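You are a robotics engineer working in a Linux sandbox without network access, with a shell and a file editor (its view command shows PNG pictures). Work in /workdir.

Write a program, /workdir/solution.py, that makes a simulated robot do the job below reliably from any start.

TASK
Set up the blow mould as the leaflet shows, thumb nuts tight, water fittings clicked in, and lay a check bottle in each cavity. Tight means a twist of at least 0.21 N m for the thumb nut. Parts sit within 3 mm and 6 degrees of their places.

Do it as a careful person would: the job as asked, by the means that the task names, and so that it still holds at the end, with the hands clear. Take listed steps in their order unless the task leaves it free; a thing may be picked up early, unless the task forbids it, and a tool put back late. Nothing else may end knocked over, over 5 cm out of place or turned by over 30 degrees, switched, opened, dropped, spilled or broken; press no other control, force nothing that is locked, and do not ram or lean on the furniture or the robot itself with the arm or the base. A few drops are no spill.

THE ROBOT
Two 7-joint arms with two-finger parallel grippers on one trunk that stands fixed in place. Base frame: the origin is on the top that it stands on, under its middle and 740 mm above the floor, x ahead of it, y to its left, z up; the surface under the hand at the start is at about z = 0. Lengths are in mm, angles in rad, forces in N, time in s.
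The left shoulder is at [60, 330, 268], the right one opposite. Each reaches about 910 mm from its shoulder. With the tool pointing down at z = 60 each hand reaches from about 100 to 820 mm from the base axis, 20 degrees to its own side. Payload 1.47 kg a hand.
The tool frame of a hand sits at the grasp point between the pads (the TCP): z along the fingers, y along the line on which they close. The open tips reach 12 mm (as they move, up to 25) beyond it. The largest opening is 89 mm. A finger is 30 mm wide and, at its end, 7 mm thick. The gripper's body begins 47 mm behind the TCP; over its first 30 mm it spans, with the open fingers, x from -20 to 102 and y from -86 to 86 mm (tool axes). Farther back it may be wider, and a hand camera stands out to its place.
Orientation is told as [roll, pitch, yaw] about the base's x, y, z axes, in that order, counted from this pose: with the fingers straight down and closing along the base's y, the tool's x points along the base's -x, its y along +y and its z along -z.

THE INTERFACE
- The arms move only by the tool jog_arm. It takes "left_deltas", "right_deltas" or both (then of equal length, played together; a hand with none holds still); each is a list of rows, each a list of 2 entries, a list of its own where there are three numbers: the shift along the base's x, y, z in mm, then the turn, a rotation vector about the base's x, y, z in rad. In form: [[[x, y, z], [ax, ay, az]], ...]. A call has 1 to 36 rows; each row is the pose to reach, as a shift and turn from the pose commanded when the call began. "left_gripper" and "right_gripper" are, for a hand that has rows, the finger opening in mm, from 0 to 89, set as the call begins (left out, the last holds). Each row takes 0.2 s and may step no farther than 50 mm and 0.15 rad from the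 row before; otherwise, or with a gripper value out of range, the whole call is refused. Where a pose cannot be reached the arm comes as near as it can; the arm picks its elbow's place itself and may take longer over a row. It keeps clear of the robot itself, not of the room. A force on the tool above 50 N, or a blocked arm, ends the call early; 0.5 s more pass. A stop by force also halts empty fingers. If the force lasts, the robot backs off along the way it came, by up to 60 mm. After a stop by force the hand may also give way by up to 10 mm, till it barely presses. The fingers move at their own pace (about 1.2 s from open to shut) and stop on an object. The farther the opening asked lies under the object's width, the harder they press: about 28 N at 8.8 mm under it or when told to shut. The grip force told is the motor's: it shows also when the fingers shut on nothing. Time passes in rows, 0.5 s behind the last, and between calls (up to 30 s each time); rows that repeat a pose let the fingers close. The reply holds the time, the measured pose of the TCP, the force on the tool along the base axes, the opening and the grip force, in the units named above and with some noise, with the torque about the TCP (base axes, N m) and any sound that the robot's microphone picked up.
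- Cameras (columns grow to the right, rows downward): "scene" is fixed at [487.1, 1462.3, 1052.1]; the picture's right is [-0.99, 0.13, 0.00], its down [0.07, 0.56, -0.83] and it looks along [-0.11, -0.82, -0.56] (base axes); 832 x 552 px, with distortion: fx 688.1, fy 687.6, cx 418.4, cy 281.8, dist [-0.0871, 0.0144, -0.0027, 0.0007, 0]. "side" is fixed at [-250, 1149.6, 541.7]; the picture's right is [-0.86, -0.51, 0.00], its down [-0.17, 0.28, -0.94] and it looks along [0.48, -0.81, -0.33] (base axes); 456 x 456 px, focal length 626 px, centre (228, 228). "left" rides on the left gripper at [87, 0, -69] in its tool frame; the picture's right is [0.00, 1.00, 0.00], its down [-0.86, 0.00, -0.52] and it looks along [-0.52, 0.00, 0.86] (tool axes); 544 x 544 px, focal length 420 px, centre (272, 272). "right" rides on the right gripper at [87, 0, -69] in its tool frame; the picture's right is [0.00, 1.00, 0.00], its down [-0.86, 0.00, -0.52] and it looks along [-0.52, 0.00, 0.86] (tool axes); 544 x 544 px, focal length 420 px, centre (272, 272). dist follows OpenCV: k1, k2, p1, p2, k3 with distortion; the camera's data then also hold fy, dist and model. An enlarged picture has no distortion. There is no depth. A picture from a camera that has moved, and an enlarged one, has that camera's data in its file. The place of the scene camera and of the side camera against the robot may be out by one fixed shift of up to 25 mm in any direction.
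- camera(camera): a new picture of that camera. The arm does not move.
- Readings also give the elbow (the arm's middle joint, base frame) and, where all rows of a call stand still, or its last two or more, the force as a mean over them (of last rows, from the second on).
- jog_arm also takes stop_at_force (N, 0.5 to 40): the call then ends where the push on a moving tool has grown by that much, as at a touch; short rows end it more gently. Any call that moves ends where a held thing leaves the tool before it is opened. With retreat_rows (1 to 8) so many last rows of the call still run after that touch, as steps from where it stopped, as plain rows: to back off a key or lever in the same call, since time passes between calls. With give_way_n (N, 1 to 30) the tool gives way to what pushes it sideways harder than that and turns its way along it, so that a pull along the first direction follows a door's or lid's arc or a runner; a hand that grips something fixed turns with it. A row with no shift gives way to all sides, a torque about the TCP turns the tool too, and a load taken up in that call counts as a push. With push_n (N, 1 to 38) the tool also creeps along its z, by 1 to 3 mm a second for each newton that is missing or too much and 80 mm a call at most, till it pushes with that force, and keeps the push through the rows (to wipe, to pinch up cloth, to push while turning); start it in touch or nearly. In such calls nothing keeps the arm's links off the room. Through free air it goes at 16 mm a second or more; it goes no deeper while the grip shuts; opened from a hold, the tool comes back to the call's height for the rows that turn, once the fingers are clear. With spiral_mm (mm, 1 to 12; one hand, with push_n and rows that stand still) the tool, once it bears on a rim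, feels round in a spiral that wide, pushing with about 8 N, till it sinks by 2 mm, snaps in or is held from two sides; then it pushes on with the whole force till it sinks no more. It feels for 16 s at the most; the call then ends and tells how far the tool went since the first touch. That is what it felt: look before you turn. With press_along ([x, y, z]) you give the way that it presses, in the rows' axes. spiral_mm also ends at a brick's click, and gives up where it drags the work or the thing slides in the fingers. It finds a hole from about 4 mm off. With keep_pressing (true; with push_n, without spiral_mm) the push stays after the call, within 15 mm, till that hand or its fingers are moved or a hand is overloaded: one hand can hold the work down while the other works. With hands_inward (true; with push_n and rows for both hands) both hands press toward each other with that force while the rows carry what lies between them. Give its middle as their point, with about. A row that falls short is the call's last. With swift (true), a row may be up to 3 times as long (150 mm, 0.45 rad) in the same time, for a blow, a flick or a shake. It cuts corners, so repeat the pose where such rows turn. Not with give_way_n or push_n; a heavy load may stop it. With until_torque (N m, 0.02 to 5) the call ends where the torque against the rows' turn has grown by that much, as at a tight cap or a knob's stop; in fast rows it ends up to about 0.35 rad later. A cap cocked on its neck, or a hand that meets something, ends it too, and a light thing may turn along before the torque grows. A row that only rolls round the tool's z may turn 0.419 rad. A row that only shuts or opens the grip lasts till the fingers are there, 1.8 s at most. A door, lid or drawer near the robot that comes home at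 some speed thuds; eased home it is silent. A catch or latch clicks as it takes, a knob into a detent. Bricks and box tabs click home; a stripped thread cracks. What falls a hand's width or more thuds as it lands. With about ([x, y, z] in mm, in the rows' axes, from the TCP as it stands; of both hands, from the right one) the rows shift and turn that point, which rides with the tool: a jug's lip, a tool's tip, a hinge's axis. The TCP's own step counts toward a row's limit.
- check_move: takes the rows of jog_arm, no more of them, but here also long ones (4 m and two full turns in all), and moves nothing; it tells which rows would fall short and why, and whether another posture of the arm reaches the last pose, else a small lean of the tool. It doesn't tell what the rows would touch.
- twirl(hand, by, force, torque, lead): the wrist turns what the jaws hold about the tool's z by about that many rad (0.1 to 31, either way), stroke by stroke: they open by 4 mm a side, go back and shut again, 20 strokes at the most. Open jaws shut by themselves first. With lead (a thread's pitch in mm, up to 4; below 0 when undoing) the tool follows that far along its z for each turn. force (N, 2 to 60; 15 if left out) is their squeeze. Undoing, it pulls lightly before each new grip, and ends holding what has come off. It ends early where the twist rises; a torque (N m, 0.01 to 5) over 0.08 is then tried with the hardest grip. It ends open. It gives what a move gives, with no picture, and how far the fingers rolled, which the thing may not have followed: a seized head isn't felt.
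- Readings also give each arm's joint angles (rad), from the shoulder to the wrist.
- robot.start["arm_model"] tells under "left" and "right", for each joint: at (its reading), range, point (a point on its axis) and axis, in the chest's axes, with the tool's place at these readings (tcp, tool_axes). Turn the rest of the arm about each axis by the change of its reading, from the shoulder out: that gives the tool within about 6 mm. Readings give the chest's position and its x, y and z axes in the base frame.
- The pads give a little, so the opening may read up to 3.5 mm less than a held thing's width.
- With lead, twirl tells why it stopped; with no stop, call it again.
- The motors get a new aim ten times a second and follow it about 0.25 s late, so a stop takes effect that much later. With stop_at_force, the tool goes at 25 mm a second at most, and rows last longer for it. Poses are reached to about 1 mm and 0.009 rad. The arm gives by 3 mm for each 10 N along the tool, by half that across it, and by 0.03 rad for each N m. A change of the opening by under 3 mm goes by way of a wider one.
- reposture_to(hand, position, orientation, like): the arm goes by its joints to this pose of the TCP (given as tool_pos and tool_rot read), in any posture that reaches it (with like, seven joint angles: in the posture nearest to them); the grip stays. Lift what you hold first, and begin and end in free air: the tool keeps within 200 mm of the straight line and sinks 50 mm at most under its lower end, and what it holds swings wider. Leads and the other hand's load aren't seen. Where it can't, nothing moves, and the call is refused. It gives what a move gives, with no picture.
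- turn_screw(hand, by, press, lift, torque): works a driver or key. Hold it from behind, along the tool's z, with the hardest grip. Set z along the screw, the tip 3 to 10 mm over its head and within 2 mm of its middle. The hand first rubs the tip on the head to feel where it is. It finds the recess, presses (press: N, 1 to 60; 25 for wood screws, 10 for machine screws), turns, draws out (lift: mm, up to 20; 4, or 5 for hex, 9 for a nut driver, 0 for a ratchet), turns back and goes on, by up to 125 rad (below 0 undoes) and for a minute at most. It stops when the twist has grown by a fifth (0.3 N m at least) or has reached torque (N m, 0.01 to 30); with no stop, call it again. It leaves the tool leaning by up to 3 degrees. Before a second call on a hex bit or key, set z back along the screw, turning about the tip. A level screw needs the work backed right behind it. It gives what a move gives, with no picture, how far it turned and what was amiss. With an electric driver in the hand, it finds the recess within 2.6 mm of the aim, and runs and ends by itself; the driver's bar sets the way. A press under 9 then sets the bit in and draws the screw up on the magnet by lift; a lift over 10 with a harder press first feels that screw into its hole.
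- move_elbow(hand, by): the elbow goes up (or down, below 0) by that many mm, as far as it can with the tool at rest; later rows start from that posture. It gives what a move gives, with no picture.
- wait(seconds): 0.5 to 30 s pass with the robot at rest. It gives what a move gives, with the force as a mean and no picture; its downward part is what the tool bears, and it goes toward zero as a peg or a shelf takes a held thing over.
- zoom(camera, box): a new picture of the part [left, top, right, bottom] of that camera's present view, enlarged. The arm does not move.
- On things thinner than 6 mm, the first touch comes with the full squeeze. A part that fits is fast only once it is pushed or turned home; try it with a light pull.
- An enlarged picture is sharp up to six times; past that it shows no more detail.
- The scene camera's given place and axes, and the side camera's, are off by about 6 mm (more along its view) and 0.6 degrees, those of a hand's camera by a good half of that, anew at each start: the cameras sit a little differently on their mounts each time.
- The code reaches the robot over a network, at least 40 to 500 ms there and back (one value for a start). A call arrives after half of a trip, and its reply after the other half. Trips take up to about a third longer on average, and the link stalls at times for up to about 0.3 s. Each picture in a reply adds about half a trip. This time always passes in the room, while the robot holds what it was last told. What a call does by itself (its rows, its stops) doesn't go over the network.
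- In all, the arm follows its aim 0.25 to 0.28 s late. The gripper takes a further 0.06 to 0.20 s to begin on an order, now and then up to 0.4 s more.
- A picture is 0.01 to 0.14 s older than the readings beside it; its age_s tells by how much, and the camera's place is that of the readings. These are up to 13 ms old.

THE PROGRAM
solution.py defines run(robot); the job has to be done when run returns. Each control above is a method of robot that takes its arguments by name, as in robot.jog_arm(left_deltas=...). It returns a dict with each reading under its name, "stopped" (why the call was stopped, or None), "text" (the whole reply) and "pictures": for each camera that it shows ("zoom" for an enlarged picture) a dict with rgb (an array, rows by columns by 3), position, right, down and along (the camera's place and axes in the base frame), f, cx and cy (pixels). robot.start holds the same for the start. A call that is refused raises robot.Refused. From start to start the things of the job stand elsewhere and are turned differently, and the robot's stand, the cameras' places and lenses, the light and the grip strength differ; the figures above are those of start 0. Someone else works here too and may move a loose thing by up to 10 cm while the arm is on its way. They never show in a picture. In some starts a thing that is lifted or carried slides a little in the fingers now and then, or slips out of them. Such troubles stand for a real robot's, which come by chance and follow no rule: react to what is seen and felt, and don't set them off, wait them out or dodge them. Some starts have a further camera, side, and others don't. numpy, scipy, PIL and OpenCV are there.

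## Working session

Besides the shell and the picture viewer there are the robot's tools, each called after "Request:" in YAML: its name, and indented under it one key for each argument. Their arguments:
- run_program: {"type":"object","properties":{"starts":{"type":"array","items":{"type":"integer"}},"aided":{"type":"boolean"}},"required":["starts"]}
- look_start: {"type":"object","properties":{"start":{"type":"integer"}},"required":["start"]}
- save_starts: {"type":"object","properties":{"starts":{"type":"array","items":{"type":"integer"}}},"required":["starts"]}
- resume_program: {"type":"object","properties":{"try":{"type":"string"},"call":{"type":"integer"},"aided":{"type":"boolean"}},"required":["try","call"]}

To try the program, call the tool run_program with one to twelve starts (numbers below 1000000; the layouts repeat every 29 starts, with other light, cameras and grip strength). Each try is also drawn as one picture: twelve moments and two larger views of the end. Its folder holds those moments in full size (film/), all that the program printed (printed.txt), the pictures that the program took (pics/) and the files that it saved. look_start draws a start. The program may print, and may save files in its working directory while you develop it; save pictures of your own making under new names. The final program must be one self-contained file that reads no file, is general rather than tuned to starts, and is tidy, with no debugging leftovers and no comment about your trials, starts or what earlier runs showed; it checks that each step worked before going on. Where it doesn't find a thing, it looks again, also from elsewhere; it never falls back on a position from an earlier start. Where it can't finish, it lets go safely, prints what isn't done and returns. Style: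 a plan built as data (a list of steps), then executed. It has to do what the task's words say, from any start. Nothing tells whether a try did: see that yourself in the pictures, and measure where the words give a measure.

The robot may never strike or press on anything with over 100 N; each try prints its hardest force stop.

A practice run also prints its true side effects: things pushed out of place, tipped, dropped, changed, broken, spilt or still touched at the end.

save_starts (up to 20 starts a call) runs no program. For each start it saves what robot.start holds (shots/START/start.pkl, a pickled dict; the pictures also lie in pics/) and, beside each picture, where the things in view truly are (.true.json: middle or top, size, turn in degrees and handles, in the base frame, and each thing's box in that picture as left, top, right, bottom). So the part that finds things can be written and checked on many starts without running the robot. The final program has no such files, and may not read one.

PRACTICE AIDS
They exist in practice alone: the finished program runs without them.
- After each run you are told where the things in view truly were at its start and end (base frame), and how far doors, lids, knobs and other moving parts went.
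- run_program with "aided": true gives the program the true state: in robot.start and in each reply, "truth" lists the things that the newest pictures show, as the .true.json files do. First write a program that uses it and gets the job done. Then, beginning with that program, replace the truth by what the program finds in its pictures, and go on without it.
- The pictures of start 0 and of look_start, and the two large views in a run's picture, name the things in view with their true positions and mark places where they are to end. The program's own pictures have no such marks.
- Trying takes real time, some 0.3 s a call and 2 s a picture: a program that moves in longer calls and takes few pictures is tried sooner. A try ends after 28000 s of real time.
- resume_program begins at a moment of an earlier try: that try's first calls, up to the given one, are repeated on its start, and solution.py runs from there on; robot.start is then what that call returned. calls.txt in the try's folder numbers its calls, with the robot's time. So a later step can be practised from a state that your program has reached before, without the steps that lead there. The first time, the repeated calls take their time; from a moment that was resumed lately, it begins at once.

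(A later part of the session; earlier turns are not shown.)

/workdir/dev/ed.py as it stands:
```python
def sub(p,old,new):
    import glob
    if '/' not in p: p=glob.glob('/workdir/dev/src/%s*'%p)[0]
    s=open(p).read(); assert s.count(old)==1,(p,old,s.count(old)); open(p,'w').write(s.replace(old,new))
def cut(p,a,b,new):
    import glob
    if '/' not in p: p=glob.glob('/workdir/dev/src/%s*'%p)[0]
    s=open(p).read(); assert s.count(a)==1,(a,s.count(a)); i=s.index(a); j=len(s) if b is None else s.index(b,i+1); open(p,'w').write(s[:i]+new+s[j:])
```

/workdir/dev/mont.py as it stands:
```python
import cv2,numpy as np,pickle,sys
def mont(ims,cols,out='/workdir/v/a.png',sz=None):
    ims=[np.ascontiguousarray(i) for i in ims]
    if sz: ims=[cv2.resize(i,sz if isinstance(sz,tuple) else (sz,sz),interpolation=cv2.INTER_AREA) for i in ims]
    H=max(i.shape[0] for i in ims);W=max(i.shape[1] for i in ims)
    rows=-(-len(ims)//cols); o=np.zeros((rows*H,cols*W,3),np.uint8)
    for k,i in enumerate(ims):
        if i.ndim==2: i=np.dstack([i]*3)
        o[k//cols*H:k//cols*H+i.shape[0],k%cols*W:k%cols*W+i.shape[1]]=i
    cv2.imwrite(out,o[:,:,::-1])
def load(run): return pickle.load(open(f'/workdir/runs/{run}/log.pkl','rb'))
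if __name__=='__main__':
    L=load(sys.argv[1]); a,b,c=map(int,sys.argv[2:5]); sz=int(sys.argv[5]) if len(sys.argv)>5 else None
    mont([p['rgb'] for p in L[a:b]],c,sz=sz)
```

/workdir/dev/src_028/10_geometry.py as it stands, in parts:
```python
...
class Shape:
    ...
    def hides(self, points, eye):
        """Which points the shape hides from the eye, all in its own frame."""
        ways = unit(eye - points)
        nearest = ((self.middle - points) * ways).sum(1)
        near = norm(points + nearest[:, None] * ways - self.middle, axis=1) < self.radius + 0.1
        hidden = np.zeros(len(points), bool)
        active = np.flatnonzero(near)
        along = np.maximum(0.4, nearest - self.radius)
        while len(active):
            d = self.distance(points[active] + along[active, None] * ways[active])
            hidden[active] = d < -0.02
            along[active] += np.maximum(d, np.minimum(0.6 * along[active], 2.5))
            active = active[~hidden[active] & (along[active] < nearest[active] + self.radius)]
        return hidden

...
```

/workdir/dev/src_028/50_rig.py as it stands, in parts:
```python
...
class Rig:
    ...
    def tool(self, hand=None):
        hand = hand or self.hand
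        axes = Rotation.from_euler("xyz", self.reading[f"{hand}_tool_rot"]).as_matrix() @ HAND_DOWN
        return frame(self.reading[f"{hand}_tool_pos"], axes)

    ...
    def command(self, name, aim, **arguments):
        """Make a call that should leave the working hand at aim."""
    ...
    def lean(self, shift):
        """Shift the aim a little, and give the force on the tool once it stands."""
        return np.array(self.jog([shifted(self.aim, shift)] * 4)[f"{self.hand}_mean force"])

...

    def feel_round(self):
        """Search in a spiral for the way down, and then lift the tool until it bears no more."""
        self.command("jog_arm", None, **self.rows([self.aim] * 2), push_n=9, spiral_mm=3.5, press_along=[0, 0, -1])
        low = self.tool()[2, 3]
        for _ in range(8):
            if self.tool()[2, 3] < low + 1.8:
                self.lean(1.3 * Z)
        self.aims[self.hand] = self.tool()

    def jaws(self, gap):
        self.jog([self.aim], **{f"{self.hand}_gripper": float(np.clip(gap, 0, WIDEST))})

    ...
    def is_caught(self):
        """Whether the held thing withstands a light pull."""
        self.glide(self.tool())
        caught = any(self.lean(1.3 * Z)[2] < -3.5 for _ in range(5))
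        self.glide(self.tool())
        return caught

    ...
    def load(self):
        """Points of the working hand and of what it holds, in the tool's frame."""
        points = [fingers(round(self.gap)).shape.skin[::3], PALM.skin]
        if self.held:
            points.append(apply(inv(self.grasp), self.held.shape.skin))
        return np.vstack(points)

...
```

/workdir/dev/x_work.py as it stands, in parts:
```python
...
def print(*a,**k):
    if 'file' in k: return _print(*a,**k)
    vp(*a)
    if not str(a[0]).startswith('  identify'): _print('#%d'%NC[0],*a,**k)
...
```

```bash
cd /workdir; awk '/== STEP guide bush on the blue/,/== STEP check/' runs/028_start3/verbose.txt | sed -E 's/(right|left)_mean force: \[[^]]*\]//' | cut -c1-170 | grep -v "89.0}" | head -170
```

```text
== STEP guide bush on the blue side call 750 real 2142
 move guide bush [ 369. -439.   10.] right c3.7(1.6 1.4 0.3) tilt 0->0 open 6 tip [-5.  0. 15.] end [311.  54.  10.] 4s
   #751 repos l    -> [627.7 256.6 508.3] F [ 0.3  0.5 -0.2] gap 89.0 
   #752 repos l    -> [115.8 829.4 408.2] F [-0.3  0.  -0.1] gap 89.0 
   #753 repos r    -> [ 358.  -673.7  277.3] F [-0.2  0.5  0.4] gap 88.8 
   #754 repos r    -> [ 368.8 -441.9  104.4] F [0.2 0.6 0.5] gap 88.8 
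   #755 jog_a r [0. 0. 0.] 1 {'right_gripper': 26.0} -> [ 368.7 -442.   104.2] F [0.  0.9 0.5] gap 25.7 
  sight v140 guide bush shift [-0.1   0.06  0.  ] turn 0.006 merit 0.88
   #758 jog_a r [  0.1   0.  -59.1] 12 {'stop_at_force': 4.0} -> [ 369.3 -442.4   45.4] F [ 0.8 -0.5 -0.3] gap 25.7 
   #759 jog_a r [-0.5  0.4 -0.1] 1  -> [ 369.1 -442.3   45.3] F [-0.2 -0.6 -0.5] gap 25.7 
   #760 jog_a r [  0.   0. -16.] 7 {'stop_at_force': 4.0} -> [ 368.5 -441.1   29.1] F [0.4 0.9 0.1] gap 25.7 
   #761 jog_a r [0. 0. 0.] 1 {'right_gripper': 0.0} -> [ 369.  -440.4   29.1] F [ 0.1 -0.2  0. ] gap 19.1 
   #762 jog_a r [ 0.   0.  75.1] 16 {'stop_at_force': 15} -> [ 369.2 -441.4   72.9] F [ 0.8 -1.1  0.6] gap 0.0 stopped in row 11 (right hand): the held thing left the too
guide bush on the blue side: the guide bush slipped out of the fingers.
   #763 jog_a r [-0.1  0.  26.4] 6 {'stop_at_force': 15} -> [ 367.8 -441.3   98.4] F [-0.1  0.   0.5] gap 0.0 
   #764 repos r    -> [ 390.6 -363.8  220.1] F [-0.3  0.9 -0.3] gap 0.0 
   #767 repos r    -> [ 426.  -496.   219.9] F [-0.2 -0.2 -0.1] gap 88.5 
  identify#25 ['bush'] [ 369. -440.   16.] -> guide bush [ 356.9 -440.4   10. ] tilt 90 merit 0.84 1.7s
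   #769 repos r    -> [ 341.3 -444.2  228.2] F [-0.5 -0.1  0.1] gap 88.5 
  identify#26 ['bush'] [ 369. -440.   16.] -> guide bush [ 356.8 -440.4   10. ] tilt 90 merit 0.83 2.7s
 move guide bush [ 357. -440.   10.] right c2.7(1.4 1.1 0.3) tilt 0->0 open 14 tip [-5.  0. 19.] end [305.  48.  10.] 2s
   #771 repos r    -> [ 357.2 -438.3  104.3] F [-0.4 -0.5 -0.2] gap 88.5 
   #772 jog_a r [0. 0. 0.] 1 {'right_gripper': 34.0} -> [ 357.4 -438.4  104.3] F [0.4 0.4 0.3] gap 33.5 
  sight v144 guide bush shift [ 0.09 -0.14  0.  ] turn 0.008 merit 0.87
   #775 jog_a r [  0.3  -0.1 -58.9] 12 {'stop_at_force': 4.0} -> [ 357.7 -438.9   45.2] F [0.1 0.9 0.3] gap 33.5 
   #776 jog_a r [-0.3 -0.1  0.2] 1  -> [ 357.7 -438.8   45.3] F [-0.5  0.6 -0.2] gap 33.5 
   #777 jog_a r [  0.   0. -16.] 7 {'stop_at_force': 4.0} -> [ 357.9 -438.5   29.4] F [ 0.2  0.3 -0.1] gap 33.5 
   #778 jog_a r [0. 0. 0.] 1 {'right_gripper': 0.0} -> [ 357.9 -438.5   29.4] F [0.5 0.4 0.1] gap 20.0 
   #779 jog_a r [ 0.  0. 75.] 15 {'stop_at_force': 15} -> [ 357.  -438.5  104.2] F [ 0.6 -0.3 -0.6] gap 20.0 
   #780 repos r    -> [ 427.4 -216.1  111. ] F [ 0.6  1.1 -0.6] gap 19.7 
   #781 repos r    -> [321.3  38.2 104.2] F [-0.1  0.1 -1.1] gap 19.7 
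  grasp v145 guide bush slide [-0.54  0.02 -0.55] turn [-0. 11.  0.] agree 0.79 true slide [-0.57  1.15 -0.22] tilt 90
   #783 jog_a r [  1.1  -0.8 -66.7] 14 {'stop_at_force': 2.5} -> [322.7  37.3  37.1] F [-0.1  0.4  0.5] gap 19.7 
   #784 jog_a r [-0.2  0.2  0.4] 1  -> [322.6  37.3  37.4] F [ 0.3 -0.8 -0.9] gap 19.7 
   #785 jog_a r [  0.   0. -10.] 4 {'stop_at_force': 2.5} -> [323.   37.8  29.1] F [-1.1  0.6  0. ] gap 19.7 stopped in row 4 (right hand): touch
   #786 jog_a r [0. 0. 0.] 1 {'right_gripper': 30.0} -> [322.9  37.8  29.1] F [-0.7  0.8 -0.2] gap 29.3 
   #787 jog_a r [-0.  -0.  70.8] 15 {'stop_at_force': 15} -> [321.9  36.9 100.4] F [0.2 0.2 0. ] gap 29.3 
   #788 repos r    -> [376.  -16.9 215. ] F [-0.3  0.  -0.3] gap 29.3 
   #791 repos r    -> [340.9 115.4 214.8] F [-0.3  0.4 -0.3] gap 88.7 
  identify#27 ['bush'] [321.  39.  10.] -> guide bush [319.6  35.2   9.9] tilt 90 merit 0.84 0.9s
   #793 repos r    -> [243.5  13.7 214.3] F [-0.3 -0.5  0.5] gap 88.7 
  identify#28 ['bush'] [321.  39.  10.] -> guide bush [319.6  35.2   9.9] tilt 90 merit 0.83 1.5s
 move guide bush [320.  35.  10.] right c5.6(2.1 0.5 3.1) tilt 0->90 open 14 tip [-6.  0. 36.] end [ 278. -123.   27.] 3s
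   #795 repos r    -> [336.   25.7 104.4] F [0.2 0.7 0.3] gap 88.7 
   #796 jog_a r [0. 0. 0.] 1 {'right_gripper': 34.0} -> [335.7  25.4 104.3] F [-0.3  0.   0.2] gap 34.4 
  sight v149 guide bush shift [-0.01  0.53  0.  ] turn 0.002 merit 0.87
   #799 jog_a r [ -0.1   0.4 -59.1] 12 {'stop_at_force': 4.0} -> [335.3  24.9  45.3] F [0.2 0.1 0. ] gap 34.4 
   #800 jog_a r [0.2 0.9 0. ] 1  -> [335.6  26.2  45.4] F [-0.2 -0.3  0.2] gap 34.4 
   #801 jog_a r [  0.   0. -16.] 7 {'stop_at_force': 4.0} -> [336.   26.6  29.8] F [-0.1  1.   0.4] gap 34.4 
   #802 jog_a r [0. 0. 0.] 1 {'right_gripper': 0.0} -> [336.   26.5  29.8] F [ 0.3 -0.1 -1. ] gap 19.1 
   #803 jog_a r [ 0.   0.  75.1] 16 {'stop_at_force': 15} -> [336.   27.3 104.7] F [ 0.1 -0.3 -0.4] gap 19.1 
   #804 repos r    -> [337.3  27.5 215.5] F [ 0.  -0.8 -0.6] gap 19.1 
   #805 repos r    -> [ 273.  -104.3  131.1] F [-0.6  0.9 -0.5] gap 19.1 
  grasp v150 guide bush slide [-0.36  0.12 -0.44] turn [-0. 13. -0.] agree 0.77 true slide [-1.47  1.48 -1.02] tilt 0
  mould v151 vs own [ 1.03 -0.64  0.  ] vs mean [ 0.95 -0.39  0.  ] yaw -0.0 agree 0.84
   #808 jog_a r [  0.9  -0.6 -51.1] 13 {'stop_at_force': 4.0} -> [ 273.5 -104.5   79.5] F [ 0.6 -1.2 -1.4] gap 19.1 
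   #809 jog_a r [  0.    0.  -16.2] 11 {'stop_at_force': 4.0} -> [ 273.1 -104.1   76.1] F [-1.8  1.1 -0.1] gap 19.1 stopped in row 5 (right hand): touch
   #810 jog_a r [0. 0. 0.] 2 {'push_n': 9, 'spiral_mm': 3.5, 'press_along': [0, 0, -1]} -> [ 272.2 -102.9   63.4] F [0.3 0.1 1.1] gap 19.1  | the right tool went since th
   #811 jog_a r [0.  0.  1.3] 4  -> [ 271.9 -103.    64.3] F [-0.2 -0.3 -0.4] gap 19.1 
   #812 jog_a r [0.  0.  1.3] 4  -> [ 272.2 -102.8   66.4] F [-0.8 -0.7  0.1] gap 19.1 
   #813 jog_a r [ 0.   0.  -3.5] 3 {'stop_at_force': 4.0} -> [ 272.2 -102.6   63.2] F [-0.1 -0.2  3. ] gap 19.1 
   #814 jog_a r [0. 0. 0.] 1 {'right_gripper': 30.0} -> [ 272.2 -102.6   63.1] F [-1.  -0.9  0. ] gap 29.4 
   #815 jog_a r [-0.2 -0.1 69.2] 14 {'stop_at_force': 15} -> [ 271.8 -103.2  130.6] F [ 0.4  0.1 -0.1] gap 29.4 
   #817 repos r    -> [ 266.3 -154.2  145.3] F [ 0.2  0.5 -0.4] gap 29.4 
   #818 repos r    -> [ 287.1 -158.6  181. ] F [-0.4  0.4 -0.2] gap 29.4 
  measure v153 guide bush off [0.29 0.56 0.29] turn 0.018 merit 0.78 true off [-0.5   0.28  0.45] tilt 0
== STEP guide bush on the red side call 820 real 2331
 move guide bush [ 296. -761.   17.] right c1.5(1.1 0.1 0.2) tilt 0->0 open 14 tip [ 0.  0. 18.] end [ 334. -379.   27.] 2s
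   #821 repos r    -> [ 440.1 -412.4  173.5] F [ 0.6  0.4 -0.1] gap 88.8 
   #822 repos r    -> [ 297.2 -759.7  118.6] F [ 0.1  0.  -0.3] gap 88.8 
   #823 jog_a r [0. 0. 0.] 1 {'right_gripper': 34.0} -> [ 296.4 -760.5  118.3] F [0.9 0.  0.8] gap 33.9 
  sight v154 guide bush shift [0.28 0.28 0.  ] turn 0.000 merit 0.84
   #826 jog_a r [  0.2   0.4 -59. ] 12 {'stop_at_force': 4.0} -> [ 296.6 -759.5   58.9] F [-0.4  0.  -0.7] gap 33.9 
   #827 jog_a r [-0.2 -0.3  0. ] 1  -> [ 295.8 -760.2   59.1] F [ 0.4 -0.7  0.5] gap 33.9 
   #828 jog_a r [  0.   0. -16.] 7 {'stop_at_force': 4.0} -> [ 296.9 -759.9   42.5] F [ 0.1 -0.7  0.1] gap 33.9 
   #829 jog_a r [0. 0. 0.] 1 {'right_gripper': 0.0} -> [ 296.8 -759.9   42.5] F [-0.7  0.5 -0.7] gap 20.4 
   #830 jog_a r [ 0.   0.  75.1] 16 {'stop_at_force': 15} -> [ 296.2 -761.   118.3] F [-0.7 -0.1 -0.7] gap 19.7 
   #831 repos r    -> [ 332.7 -378.2  118.2] F [ 0.2  0.4 -0.5] gap 19.7 
  grasp v155 guide bush slide [-0.27  0.02 -0.25] turn [-0. -6. -0.] agree 0.79 true slide [ 0.46  1.14 -0.82] tilt 0
  mould v156 vs own [0.2  0.55 0.  ] vs mean [-0.05  0.76  0.  ] yaw -0.0 agree 0.79
   #834 jog_a r [  0.1   1.1 -32.7] 9 {'stop_at_force': 4.0} -> [ 333.5 -377.3   85.6] F [-0.7  0.1 -0.1] gap 19.7 
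   #835 jog_a r [  0.    0.  -16.9] 12 {'stop_at_force': 4.0} -> [ 333.8 -377.5   69.5] F [0.1 0.6 0. ] gap 19.7 stopped in row 12 (right hand): touch
   #836 jog_a r [0. 0. 0.] 1 {'right_gripper': 30.0} -> [ 333.8 -377.5   69.4] F [-0.7 -0.4 -0.4] gap 29.7 
   #837 jog_a r [-0.   0.  30.4] 7 {'stop_at_force': 15} -> [ 334.  -377.7  100.2] F [0.8 0.  0.5] gap 29.7 
   #839 repos r    -> [ 360.2 -404.6  181.4] F [-0.4  0.5  0.6] gap 29.7 
  measure v158 guide bush off [-0.05 -0.01  0.53] turn 0.008 merit 0.89 true off [-0.31  0.32  0.45] tilt 0
== STEP guide pin on the blue side call 841 real 2373
 move guide pin [ 449. -385.   28.] right c0.9(0.7 0.0 0.1) tilt 0->0 open 14 tip [ 0.  0. 22.] end [ 334. -123.   27.] 1s
   #842 repos r    -> [ 448.6 -385.   121.7] F [-0.2  0.5 -0.2] gap 88.8 
   #843 jog_a r [0. 0. 0.] 1 {'right_gripper': 28.0} -> [ 449.  -385.   121.7] F [-0.7  0.   0.2] gap 27.8 
  sight v159 guide pin shift [-0.06  0.47  0.  ] turn 0.000 merit 0.78
   #846 jog_a r [ -0.2   0.3 -59. ] 12 {'stop_at_force': 4.0} -> [ 447.9 -385.1   62.4] F [-1.3 -0.1  0. ] gap 27.8 
   #847 jog_a r [0.5 0.1 0.3] 1  -> [ 448.  -385.    62.7] F [ 0.5  0.8 -0.2] gap 27.8 
   #848 jog_a r [ -0.  -0. -16.] 7 {'stop_at_force': 4.0} -> [ 449.4 -385.5   47.1] F [ 0.3 -0.2  0.4] gap 27.8 
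   #849 jog_a r [0. 0. 0.] 1 {'right_gripper': 0.0} -> [ 449.5 -385.4   47.1] F [-0.3  0.   1.3] gap 13.9 
   #850 jog_a r [ 0.  0. 75.] 15 {'stop_at_force': 15} -> [ 449.1 -384.9  122.2] F [ 0.7  0.2 -0.2] gap 13.9 
   #851 repos r    -> [ 334.2 -123.4  122.2] F [ 0.   1.  -0.3] gap 13.9 
  grasp v160 guide pin slide [-0.78 -0.08 -0.78] turn [ -0. -19.  -0.] agree 0.75 true slide [-2.53  0.21 -0.44] tilt 0
  mould v161 vs own [0.15 0.52 0.  ] vs mean [0.07 0.73 0.  ] yaw 0.2 agree 0.78
   #854 jog_a r [  1.2   1.5 -32.6] 9 {'stop_at_force': 4.0} -> [ 335.7 -121.7   89.8] F [ 0.4 -0.3 -0.5] gap 13.9 
   #855 jog_a r [-0.5  0.4 -0.3] 1  -> [ 335.1 -120.8   89.6] F [ 0.  -0.4 -1.4] gap 13.9 
   #856 jog_a r [  0.    0.  -16.8] 12 {'stop_at_force': 4.0} -> [ 334.  -120.6   85.8] F [ 0.4 -0.8 -0.8] gap 13.9 stopped in row 4 (right hand): touch
   #857 jog_a r [0. 0. 0.] 2 {'push_n': 9, 'spiral_mm': 3.5, 'press_along': [0, 0, -1]} -> [ 333.4 -122.    74. ] F [0.  0.3 0.7] gap 13.5  | the right tool went since th
   #858 jog_a r [0.  0.  1.3] 4  -> [ 333.5 -121.8   74.7] F [ 0.1  0.5 -1. ] gap 13.5 
   #859 jog_a r [0.  0.  1.3] 4  -> [ 333.5 -121.9   76.2] F [-0.1  0.  -0.4] gap 13.5 
   #860 jog_a r [ 0.   0.  -3.4] 3 {'stop_at_force': 4.0} -> [ 333.4 -121.1   74. ] F [ 1.6 -1.5  1. ] gap 13.5 
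   #861 jog_a r [0. 0. 0.] 1 {'right_gripper': 24.0} -> [ 333.2 -121.1   72.8] F [-0.2  0.2 -0.4] gap 23.7 
   #862 jog_a r [ 0.1 -0.1 27.5] 6 {'stop_at_force': 15} -> [ 333.5 -122.1  100.1] F [ 0.7  0.3 -0.3] gap 23.7 
   #864 repos r    -> [307.2 -95.8 191.1] F [-0.5 -0.2  0.2] gap 23.7 
  measure v163 guide pin off [-0.6   0.96  0.36] turn 0.002 merit 0.82 true off [-0.5   0.32  0.2 ] tilt 0
== STEP guide pin on the red side call 866 real 2414
 move guide pin [ 494. -382.   28.] right c1.7(0.7 0.1 0.9) tilt 0->0 open 14 tip [ 0.  0. 22.] end [ 278. -379.   27.] 2s
   #867 repos r    -> [ 494.  -381.   121.8] F [ 0.1 -0.9  0.6] gap 88.8 
   #868 jog_a r [0. 0. 0.] 1 {'right_gripper': 28.0} -> [ 493.7 -382.5  121.6] F [0.  0.1 0.8] gap 28.5 
  sight v164 guide pin shift [-0.1   0.05  0.  ] turn 0.000 merit 0.72
   #871 jog_a r [  0.    0.2 -59. ] 12 {'stop_at_force': 4.0} -> [ 493.6 -380.7   62.6] F [-0.3  0.6 -0.1] gap 28.5 
   #872 jog_a r [-0.  -0.5  0.2] 1  -> [ 493.2 -382.8   63.1] F [ 0.3  0.1 -0.4] gap 28.5 
   #873 jog_a r [  0.   0. -16.] 7 {'stop_at_force': 4.0} -> [ 493.7 -383.    47.4] F [-0.8 -0.1 -0.1] gap 28.5 
   #874 jog_a r [0. 0. 0.] 1 {'right_gripper': 0.0} -> [ 493.6 -383.    47.2] F [0.6 0.  0.8] gap 13.6 
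   #875 jog_a r [-0. -0. 75.] 16 {'stop_at_force': 15} -> [ 493.  -381.9  121.7] F [-1.2  0.1 -0.3] gap 13.6 
   #876 repos r    -> [ 276.9 -378.3  121.8] F [-0.5 -0.2  0.4] gap 13.6 
  grasp v165 guide pin slide [0. 0. 0.] turn [0. 0. 0.] agree 0.00 true slide [-0.2  -0.61  0.39] tilt 0
guide pin on the red side: the guide pin does not sit in the fingers as it should.
   #878 repos r    -> [ 494.6 -382.   121.3] F [ 0.1 -0.1 -1.2] gap 13.6 
   #879 jog_a r [  0.   0. -66.] 14 {'stop_at_force': 2.5} -> [ 494.3 -382.4   56.5] F [ 0.2 -1.9 -1. ] gap 13.6 
   #880 jog_a r [  0.   0. -10.] 5 {'stop_at_force': 2.5} -> [ 494.1 -382.5   47. ] F [0.3 0.  0.4] gap 13.6 stopped in row 5 (right hand): touch
   #881 jog_a r [0. 0. 0.] 1 {'right_gripper': 28.0} -> [ 494.  -382.5   47. ] F [-0.1  0.4 -0.3] gap 27.4 
   #882 jog_a r [-0.  -0.  52.8] 11 {'stop_at_force': 15} -> [ 493.7 -383.2   99.2] F [0.8 0.  0.3] gap 28.1 
   #883 repos r    -> [ 437.6 -325.9  232.9] F [-0.1  0.3 -0.8] gap 28.1 
   #886 repos r    -> [ 569.8 -361.9  232.3] F [ 0.1 -0.3 -0.7] gap 88.8 
  identify#29 ['pin'] [ 493. -382.   27.] -> guide pin [ 493.9 -381.5   27.6] tilt 0 merit 0.78 0.3s
 move guide pin [ 494. -381.   28.] right c1.7(0.7 0.0 0.9) tilt 0->0 open 14 tip [ 0.  0. 22.] end [ 278. -379.   27.] 2s
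   #888 repos r    -> [ 493.7 -382.   122.2] F [ 0.2  0.1 -0.5] gap 88.8 
   #889 jog_a r [0. 0. 0.] 1 {'right_gripper': 28.0} -> [ 493.4 -381.5  122. ] F [-0.9  0.6  0.6] gap 28.1 
  sight v168 guide pin shift [-0.34  0.28  0.  ] turn 0.000 merit 0.78
   #892 jog_a r [ -0.2   0.1 -59. ] 12 {'stop_at_force': 4.0} -> [ 493.7 -381.6   62.1] F [-0.2 -0.1 -0.5] gap 28.1 
   #893 jog_a r [-0.1  0.2  0.5] 1  -> [ 493.7 -381.7   63.4] F [-0.4 -0.2 -0.2] gap 28.1 
   #894 jog_a r [  0.   0. -16.] 7 {'stop_at_force': 4.0} -> [ 493.2 -380.6   47. ] F [0.9 0.5 0.4] gap 28.1 
   #895 jog_a r [0. 0. 0.] 1 {'right_gripper': 0.0} -> [ 493.4 -380.7   47.2] F [ 0.5 -1.  -0.3] gap 14.0 
   #896 jog_a r [ 0. -0. 75.] 16 {'stop_at_force': 15} -> [ 493.8 -381.1  122. ] F [ 0.2  0.1 -0.2] gap 14.0 
   #897 repos r    -> [ 277.2 -378.6  121.6] F [-0.4  0.3 -0.3] gap 14.0 
  grasp v169 guide pin slide [-1.03  0.06 -1.02] turn [-1.  1. -0.] agree 0.70 true slide [-2.23  0.19 -0.08] tilt 0
  mould v170 vs own [0.15 0.35 0.  ] vs mean [-0.09  0.6   0.  ] yaw 0.4 agree 0.88
   #900 jog_a r [  0.6   1.6 -32.8] 9 {'stop_at_force': 4.0} -> [ 277.7 -377.2   89. ] F [-0.9  0.3 -0.4] gap 14.0 
   #901 jog_a r [0.3 0.1 0.1] 1  -> [ 277.7 -377.3   89.2] F [-0.5  0.6 -0.1] gap 14.0 
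   #902 jog_a r [  0.    0.  -16.5] 12 {'stop_at_force': 4.0} -> [ 277.8 -376.9   85.4] F [-1.5  0.7 -0.8] gap 14.0 stopped in row 4 (right hand): touch
   #903 jog_a r [0. 0. 0.] 2 {'push_n': 9, 'spiral_mm': 3.5, 'press_along': [0, 0, -1]} -> [ 277.3 -378.3   74.5] F [-0.3  0.4  0.3] gap 14.0  | the right tool went since
   #904 jog_a r [0.  0.  1.3] 4  -> [ 277.1 -378.    75.9] F [-0.7  0.2 -0.3] gap 14.0 
   #905 jog_a r [0.  0.  1.3] 4  -> [ 277.1 -378.1   76.5] F [-0.6  0.5 -0.6] gap 14.0 
   #906 jog_a r [ 0.   0.  -3.8] 3 {'stop_at_force': 4.0} -> [ 277.1 -378.    74.2] F [-0.5  0.2  0.5] gap 14.0 stopped in row 3 (right hand): touch
   #907 jog_a r [0. 0. 0.] 1 {'right_gripper': 24.0} -> [ 277.1 -378.    74.2] F [ 0.2 -0.1  0.1] gap 23.8 
   #908 jog_a r [ 0.1 -0.1 25.9] 6 {'stop_at_force': 15} -> [ 277.8 -378.6   99.2] F [-0.6 -0.4 -0.3] gap 23.8 
   #910 repos r    -> [ 303.8 -404.7  191.2] F [ 0.  -0.5  0.6] gap 23.8 
  measure v172 guide pin off [-0.1  -0.01 -0.03] turn 0.008 merit 0.85 true off [-0.31  0.28  0.2 ] tilt 0
== STEP check bottle on the blue side call 912 real 2506
```

```bash
cd /workdir; cat dev/lib.py dev/t_v.py; python3 dev/t_v.py 028_start3:164,165,169
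```

```text
import sys,time,pickle,glob; sys.path.insert(0,'/workdir/dev')
for _f in sorted(glob.glob('/workdir/dev/src/*.py')): exec(compile(open(_f).read(),_f,'exec'))
from mont import mont,load
np.set_printoptions(precision=2,suppress=True,linewidth=200)
CORR0={'left':frame([-.64,-3.15,7.04],turn(np.array([1.24,.68,6.39])*1e-3)),'right':frame([-.79,1.54,0],turn(np.array([-.16,.39,-.19])*1e-3))}
def bright(view,s=1): return cv2.resize((255*(view.rgb/255.)**.7).astype(np.uint8),None,fx=s,fy=s)
def draw(view,shape,pose,im=None,col=(0,255,0),others=(),s=1):
    if im is None: im=bright(view,s)
    e=view.visible_edges(shape,pose,others)
    for u in view.project(apply(pose,e[:,:3])): cv2.circle(im,tuple(((u+.5)*s-.5).round().astype(int).tolist()),1,col,-1)
    return im
def startpkl(s): return pickle.load(open(f'/workdir/shots/{s}/start.pkl','rb'))
ALLK={k.name:k for k in (*SMALL_KINDS,BAR,MOULD,TRAY,BAR_REST,LEAFLET,ARM_COLUMN,POLE)}
class Log:
        if not path.endswith('.pkl'): path=sorted(glob.glob('/workdir/runs/%s*'%path))[0]+'/log.pkl'
        s.L=L=pickle.load(open(path,'rb')); s._v={}
        def mount(h):
            m=np.array([inv(d['tool'])@d['given'] for d in L['views'] if d['hand']==h]); m=np.median(m,0); return frame(m[:3,3],turn(rotvec(m[:3,:3])))
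        s.cams={h:Camera(*c) if len(c)>=3 else Camera(mount(h),*c) for h,c in L['cameras'].items()}
        s.arms={h:Arm(L['start'],h) for h in HANDS}
    def view(s,n):
        if n not in s._v:
            d=s.L['views'][n]; g=d['given']
            pic=dict(right=g[:3,0],down=g[:3,1],along=g[:3,2],position=g[:3,3],f=d['f'],cx=d['centre'][0]+.5,cy=d['centre'][1]+.5,rgb=cv2.imdecode(d['rgb'],1))
            s._v[n]=View(pic,s.cams[d['hand']],fingers(round(d['gap'])),d['balls'])
        return s._v[n]
    def room(s,lst=None):
        r=Room(s.arms.values()); r.things=[Thing(ALLK[n],p.copy()) for n,p in (s.L['room'] if lst is None else lst)]; return r
exec(open('/workdir/dev/lib.py').read())
ims=[]
for a in sys.argv[1:]:
    run,ks=a.split(':'); g=Log(run); recs={r[0]:r for r in g.L.get('sights',[])+g.L.get('grasps',[])}
    for k in ks.split(','):
        raw=k.endswith('r'); k=int(k.rstrip('r')); v=g.view(k)
        if k in recs and not raw:
            _,n,p0,p1,room=recs[k]; room=g.room(room).things
            im=draw(v,ALLK[n].shape,p0,col=(255,0,0),others=room); ims.append(draw(v,ALLK[n].shape,p1,im,others=room))
        else: ims.append(bright(v))
mont(ims,3,sz=544)
```

View /workdir/v/a.png

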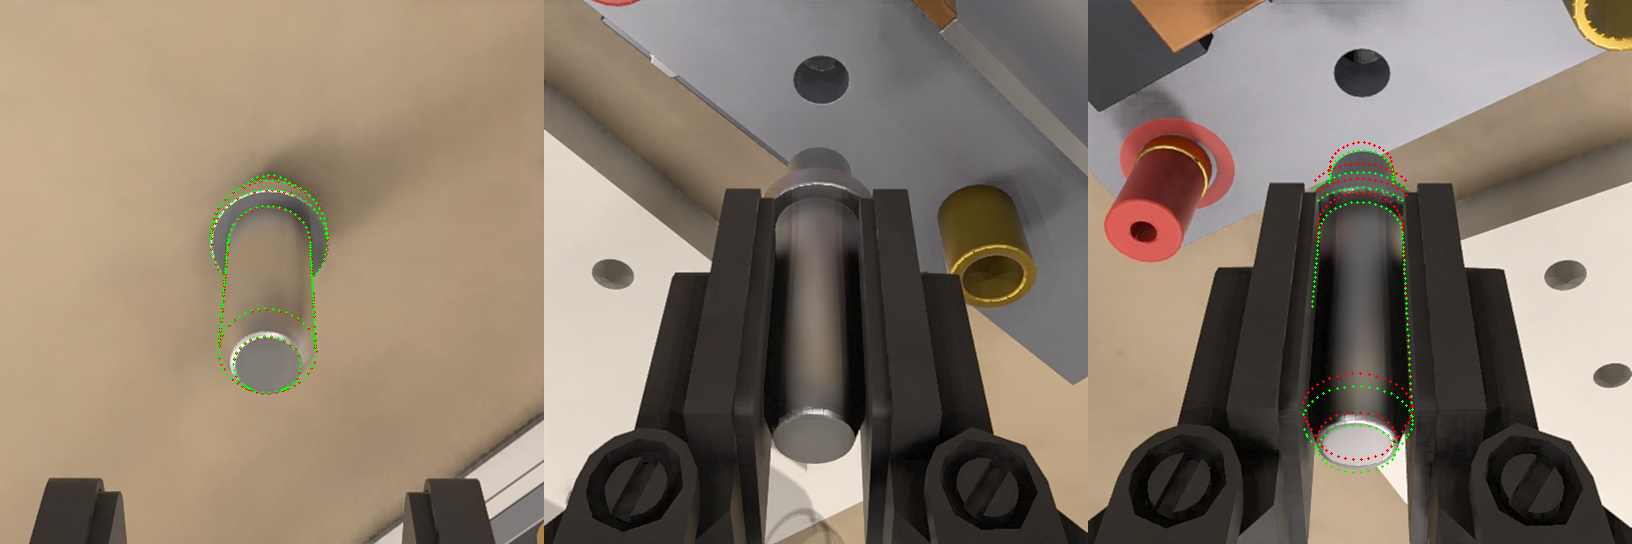

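```bash
cd /workdir; cat > /tmp/e1.py <<'EOF'
exec(open('/workdir/dev/ed.py').read())
sub('10','''        along = np.maximum(0.4, nearest - self.radius)
        while len(active):''','''        along, end = np.maximum(0.4, nearest - self.radius), np.minimum(nearest + self.radius, norm(eye - points, axis=1))
        active = np.flatnonzero(near & (along < end))
        while len(active):''')
sub('10','''        active = np.flatnonzero(near)
''','')
sub('10','''(along[active] < nearest[active] + self.radius)]''','''(along[active] < end[active])]''')
sub('10','''        along, end = np.maximum(0.4, nearest - self.radius), np.minimum(nearest + self.radius, norm(eye - points, axis=1))
''','''        along = np.maximum(0.4, nearest - self.radius)
        end = np.minimum(nearest + self.radius, norm(eye - points, axis=1))
''')
cut('50','    def feel_round(self):','    def jaws(self, gap):','''    def feel_round(self):
        """Search in a spiral for the way down, and leave the tool bearing no load."""
        reply = self.command("jog_arm", None, **self.rows([self.aim] * 2), push_n=9, spiral_mm=3.5,
                             press_along=[0, 0, -1])
        for _ in range(0 if reply["stopped"] else 10):
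            if self.lean(Z)[2] < 1:
                break
        self.aims[self.hand] = self.tool()

''')
sub('50','''caught = any(self.lean(1.3 * Z)[2] < -3.5 for _ in range(5))''','''caught = any(self.lean(0.9 * Z)[2] < -4.2 for _ in range(7))''')
EOF
python3 /tmp/e1.py; python3 dev/t_v.py 028_start3:165 && python3 - <<'EOF'
import re,glob,numpy as np
rows=[]
for f in glob.glob('/workdir/runs/02[3-8]*/verbose.txt'):
    for l in open(f):
        m=re.match(r'  grasp v\d+ (.*?) slide \[(.*?)\] turn \[(.*?)\] agree (\S+) true slide \[(.*?)\]',l)
        if m:
            e=np.array(m[2].split(),float); t=np.array(m[5].split(),float)
            if np.linalg.norm(t)<25: rows.append((f.split('/')[3],m[1],e,t))
print(len(rows))
for kinds in (('base insert','neck insert','body insert'),('clamp bar',),('thumb nut',),('guide pin',),('guide bush','blue water fitting'),('check bottle',)):
    r=[x for x in rows if x[1] in kinds and abs(x[2]).max()<2.5]
    if not r: continue
    e=np.array([x[2] for x in r]); t=np.array([x[3] for x in r])
    A=np.c_[e[:,0],np.ones(len(e))]
    print(kinds,len(r),'est mean',e.mean(0).round(2),'true mean',t.mean(0).round(2),'std',t.std(0).round(2),'x~',np.linalg.lstsq(A,t[:,0],rcond=None)[0].round(2),'z~',np.linalg.lstsq(A,t[:,2],rcond=None)[0].round(2),'resid',(t-e).std(0).round(2))
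for x in rows:
    if abs(x[2]).max()>=2.5 or abs(x[3]).max()>3: print(x)
EOF
```

```text
132
('base insert', 'neck insert', 'body insert') 42 est mean [-0.28 -0.03  0.27] true mean [ 0.34 -0.08 -0.26] std [1.87 0.98 1.32] x~ [1.3  0.71] z~ [-0.02 -0.27] resid [1.26 0.88 1.33]
('clamp bar',) 11 est mean [0.09 0.09 0.09] true mean [-0.31  0.11  0.19] std [1.74 1.19 0.8 ] x~ [ 1.32 -0.43] z~ [1.14 0.08] resid [1.63 1.1  0.58]
('thumb nut',) 10 est mean [-0.16 -0.02 -0.17] true mean [-0.01  0.15 -0.17] std [1.29 1.05 0.56] x~ [1.81 0.29] z~ [-0.09 -0.18] resid [1.05 0.9  0.75]
('guide pin',) 13 est mean [-0.1  -0.11 -0.09] true mean [ 0.22 -0.41 -0.03] std [3.   0.73 1.44] x~ [3.9  0.59] z~ [-0.61 -0.09] resid [2.73 0.74 1.59]
('guide bush', 'blue water fitting') 22 est mean [-0.2  -0.05 -0.18] true mean [-0.43  0.12 -0.03] std [1.34 1.06 0.76] x~ [ 1.66 -0.09] z~ [0.38 0.05] resid [0.98 1.03 0.81]
('check bottle',) 11 est mean [-0.44 -0.07 -0.4 ] true mean [-0.63 -0.36 -0.52] std [2.36 0.96 0.3 ] x~ [1.58 0.07] z~ [-0.02 -0.53] resid [2.04 0.83 0.82]
('028_start14', 'base insert', array([-2.59, -0.05,  0.43]), array([ 0.  ,  0.06, -0.65]))
('028_start14', 'body insert', array([-3.26, -0.04, -0.29]), array([-3.43,  0.01, -0.7 ]))
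('028_start14', 'guide pin', array([-6.64,  0.01,  1.88]), array([-1.16, -1.13,  0.54]))
('028_start14', 'guide pin', array([ 0.03, -0.  ,  0.03]), array([ 5.08, -0.79, -2.38]))
('028_start14', 'guide pin', array([0.  , 0.01, 0.  ]), array([ 5.26, -1.  , -2.53]))
('028_start14', 'guide pin', array([-2.74,  0.12,  0.12]), array([-3.12,  0.89, -0.16]))
('028_start14', 'check bottle', array([-1.65, -0.11, -1.5 ]), array([-3.1 ,  0.32, -0.25]))
('025_start2', 'neck insert', array([-2.59, -0.33,  0.19]), array([-0.95,  0.46, -0.27]))
('025_start2', 'body insert', array([-2.74, -0.01,  5.7 ]), array([ 1.27, -0.13,  0.1 ]))
('025_start2', 'body insert', array([-0.12,  0.01, -0.11]), array([ 3.2 , -0.06, -5.31]))
('025_start2', 'body insert', array([-0.08,  0.03, -0.07]), array([ 4.08,  0.02, -5.65]))
('025_start2', 'body insert', array([-2.52, -0.56,  3.13]), array([-0.08, -0.24, -0.44]))
('025_start2', 'clamp bar', array([-3.49, -0.69, -3.36]), array([ 1.08, -1.67, -0.03]))
('025_start2', 'clamp bar', array([ 3.97, -0.85,  4.11]), array([ 4.08, -1.54,  3.15]))
('025_start2', 'thumb nut', array([-3.96, -0.32,  1.74]), array([-0.97, -2.07,  0.37]))
('028_start5', 'base insert', array([ 0.99, -0.25,  0.95]), array([ 3.09, -0.77, -0.19]))
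('028_start5', 'neck insert', array([ 2.68, -0.07, -0.09]), array([ 1.68, -1.53,  0.52]))
('028_start5', 'guide pin', array([ 4.63, -0.38, 10.22]), array([ 1.25,  0.75, 15.88]))
('028_start5', 'guide pin', array([-0.55, -0.22, -0.46]), array([-3.51,  1.23,  3.72]))
('028_start5', 'check bottle', array([0.16, 0.01, 0.14]), array([ 3.36, -0.32, -0.44]))
('028_start3', 'clamp bar', array([-0.2 ,  0.08,  2.77]), array([-0.28,  1.47,  2.33]))
('025_start5', 'base insert', array([ 1.68, -0.22,  1.94]), array([ 3.36, -1.16,  1.82]))
('025_start5', 'clamp bar', array([0.75, 0.15, 3.46]), array([ 1.4 , -0.86,  2.91]))
('025_start0', 'neck insert', array([0.11, 0.36, 8.21]), array([1.7, 2.2, 7.7]))
('028_start4', 'base insert', array([-2.82,  0.19,  0.02]), array([-1.3 ,  0.96, -0.3 ]))
('028_start4', 'neck insert', array([-2.35,  0.1 ,  0.61]), array([-3.82,  0.  , -0.11]))
('028_start4', 'body insert', array([-2.86, -0.1 ,  2.84]), array([-3.53, -2.5 ,  2.45]))
('028_start4', 'body insert', array([-2.87, -0.05,  0.07]), array([-3.89,  0.06, -0.12]))
('028_start4', 'clamp bar', array([-0.07,  0.14, -0.07]), array([-3.05,  1.87, -0.  ]))
('028_start4', 'thumb nut', array([-3.77,  0.  ,  2.08]), array([-2.49,  1.38,  0.41]))
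('028_start4', 'guide bush', array([-3.06, -0.01, -0.1 ]), array([-3.29, -0.09, -0.57]))
('028_start4', 'guide pin', array([-0.23, -0.08, -0.22]), array([-3.96, -1.87,  0.19]))
('028_start4', 'guide pin', array([-3.09,  0.02, -2.9 ]), array([-3.9 , -1.62, -0.04]))
('028_start4', 'check bottle', array([-0.13,  0.01, -0.11]), array([-3.72,  0.23, -0.21]))
('028_start4', 'check bottle', array([-3.01,  0.05, -0.02]), array([-3.62, -0.42, -2.57]))
('025_start3', 'neck insert', array([-0.94, -0.19,  4.48]), array([-1.31, -0.92,  4.55]))
```

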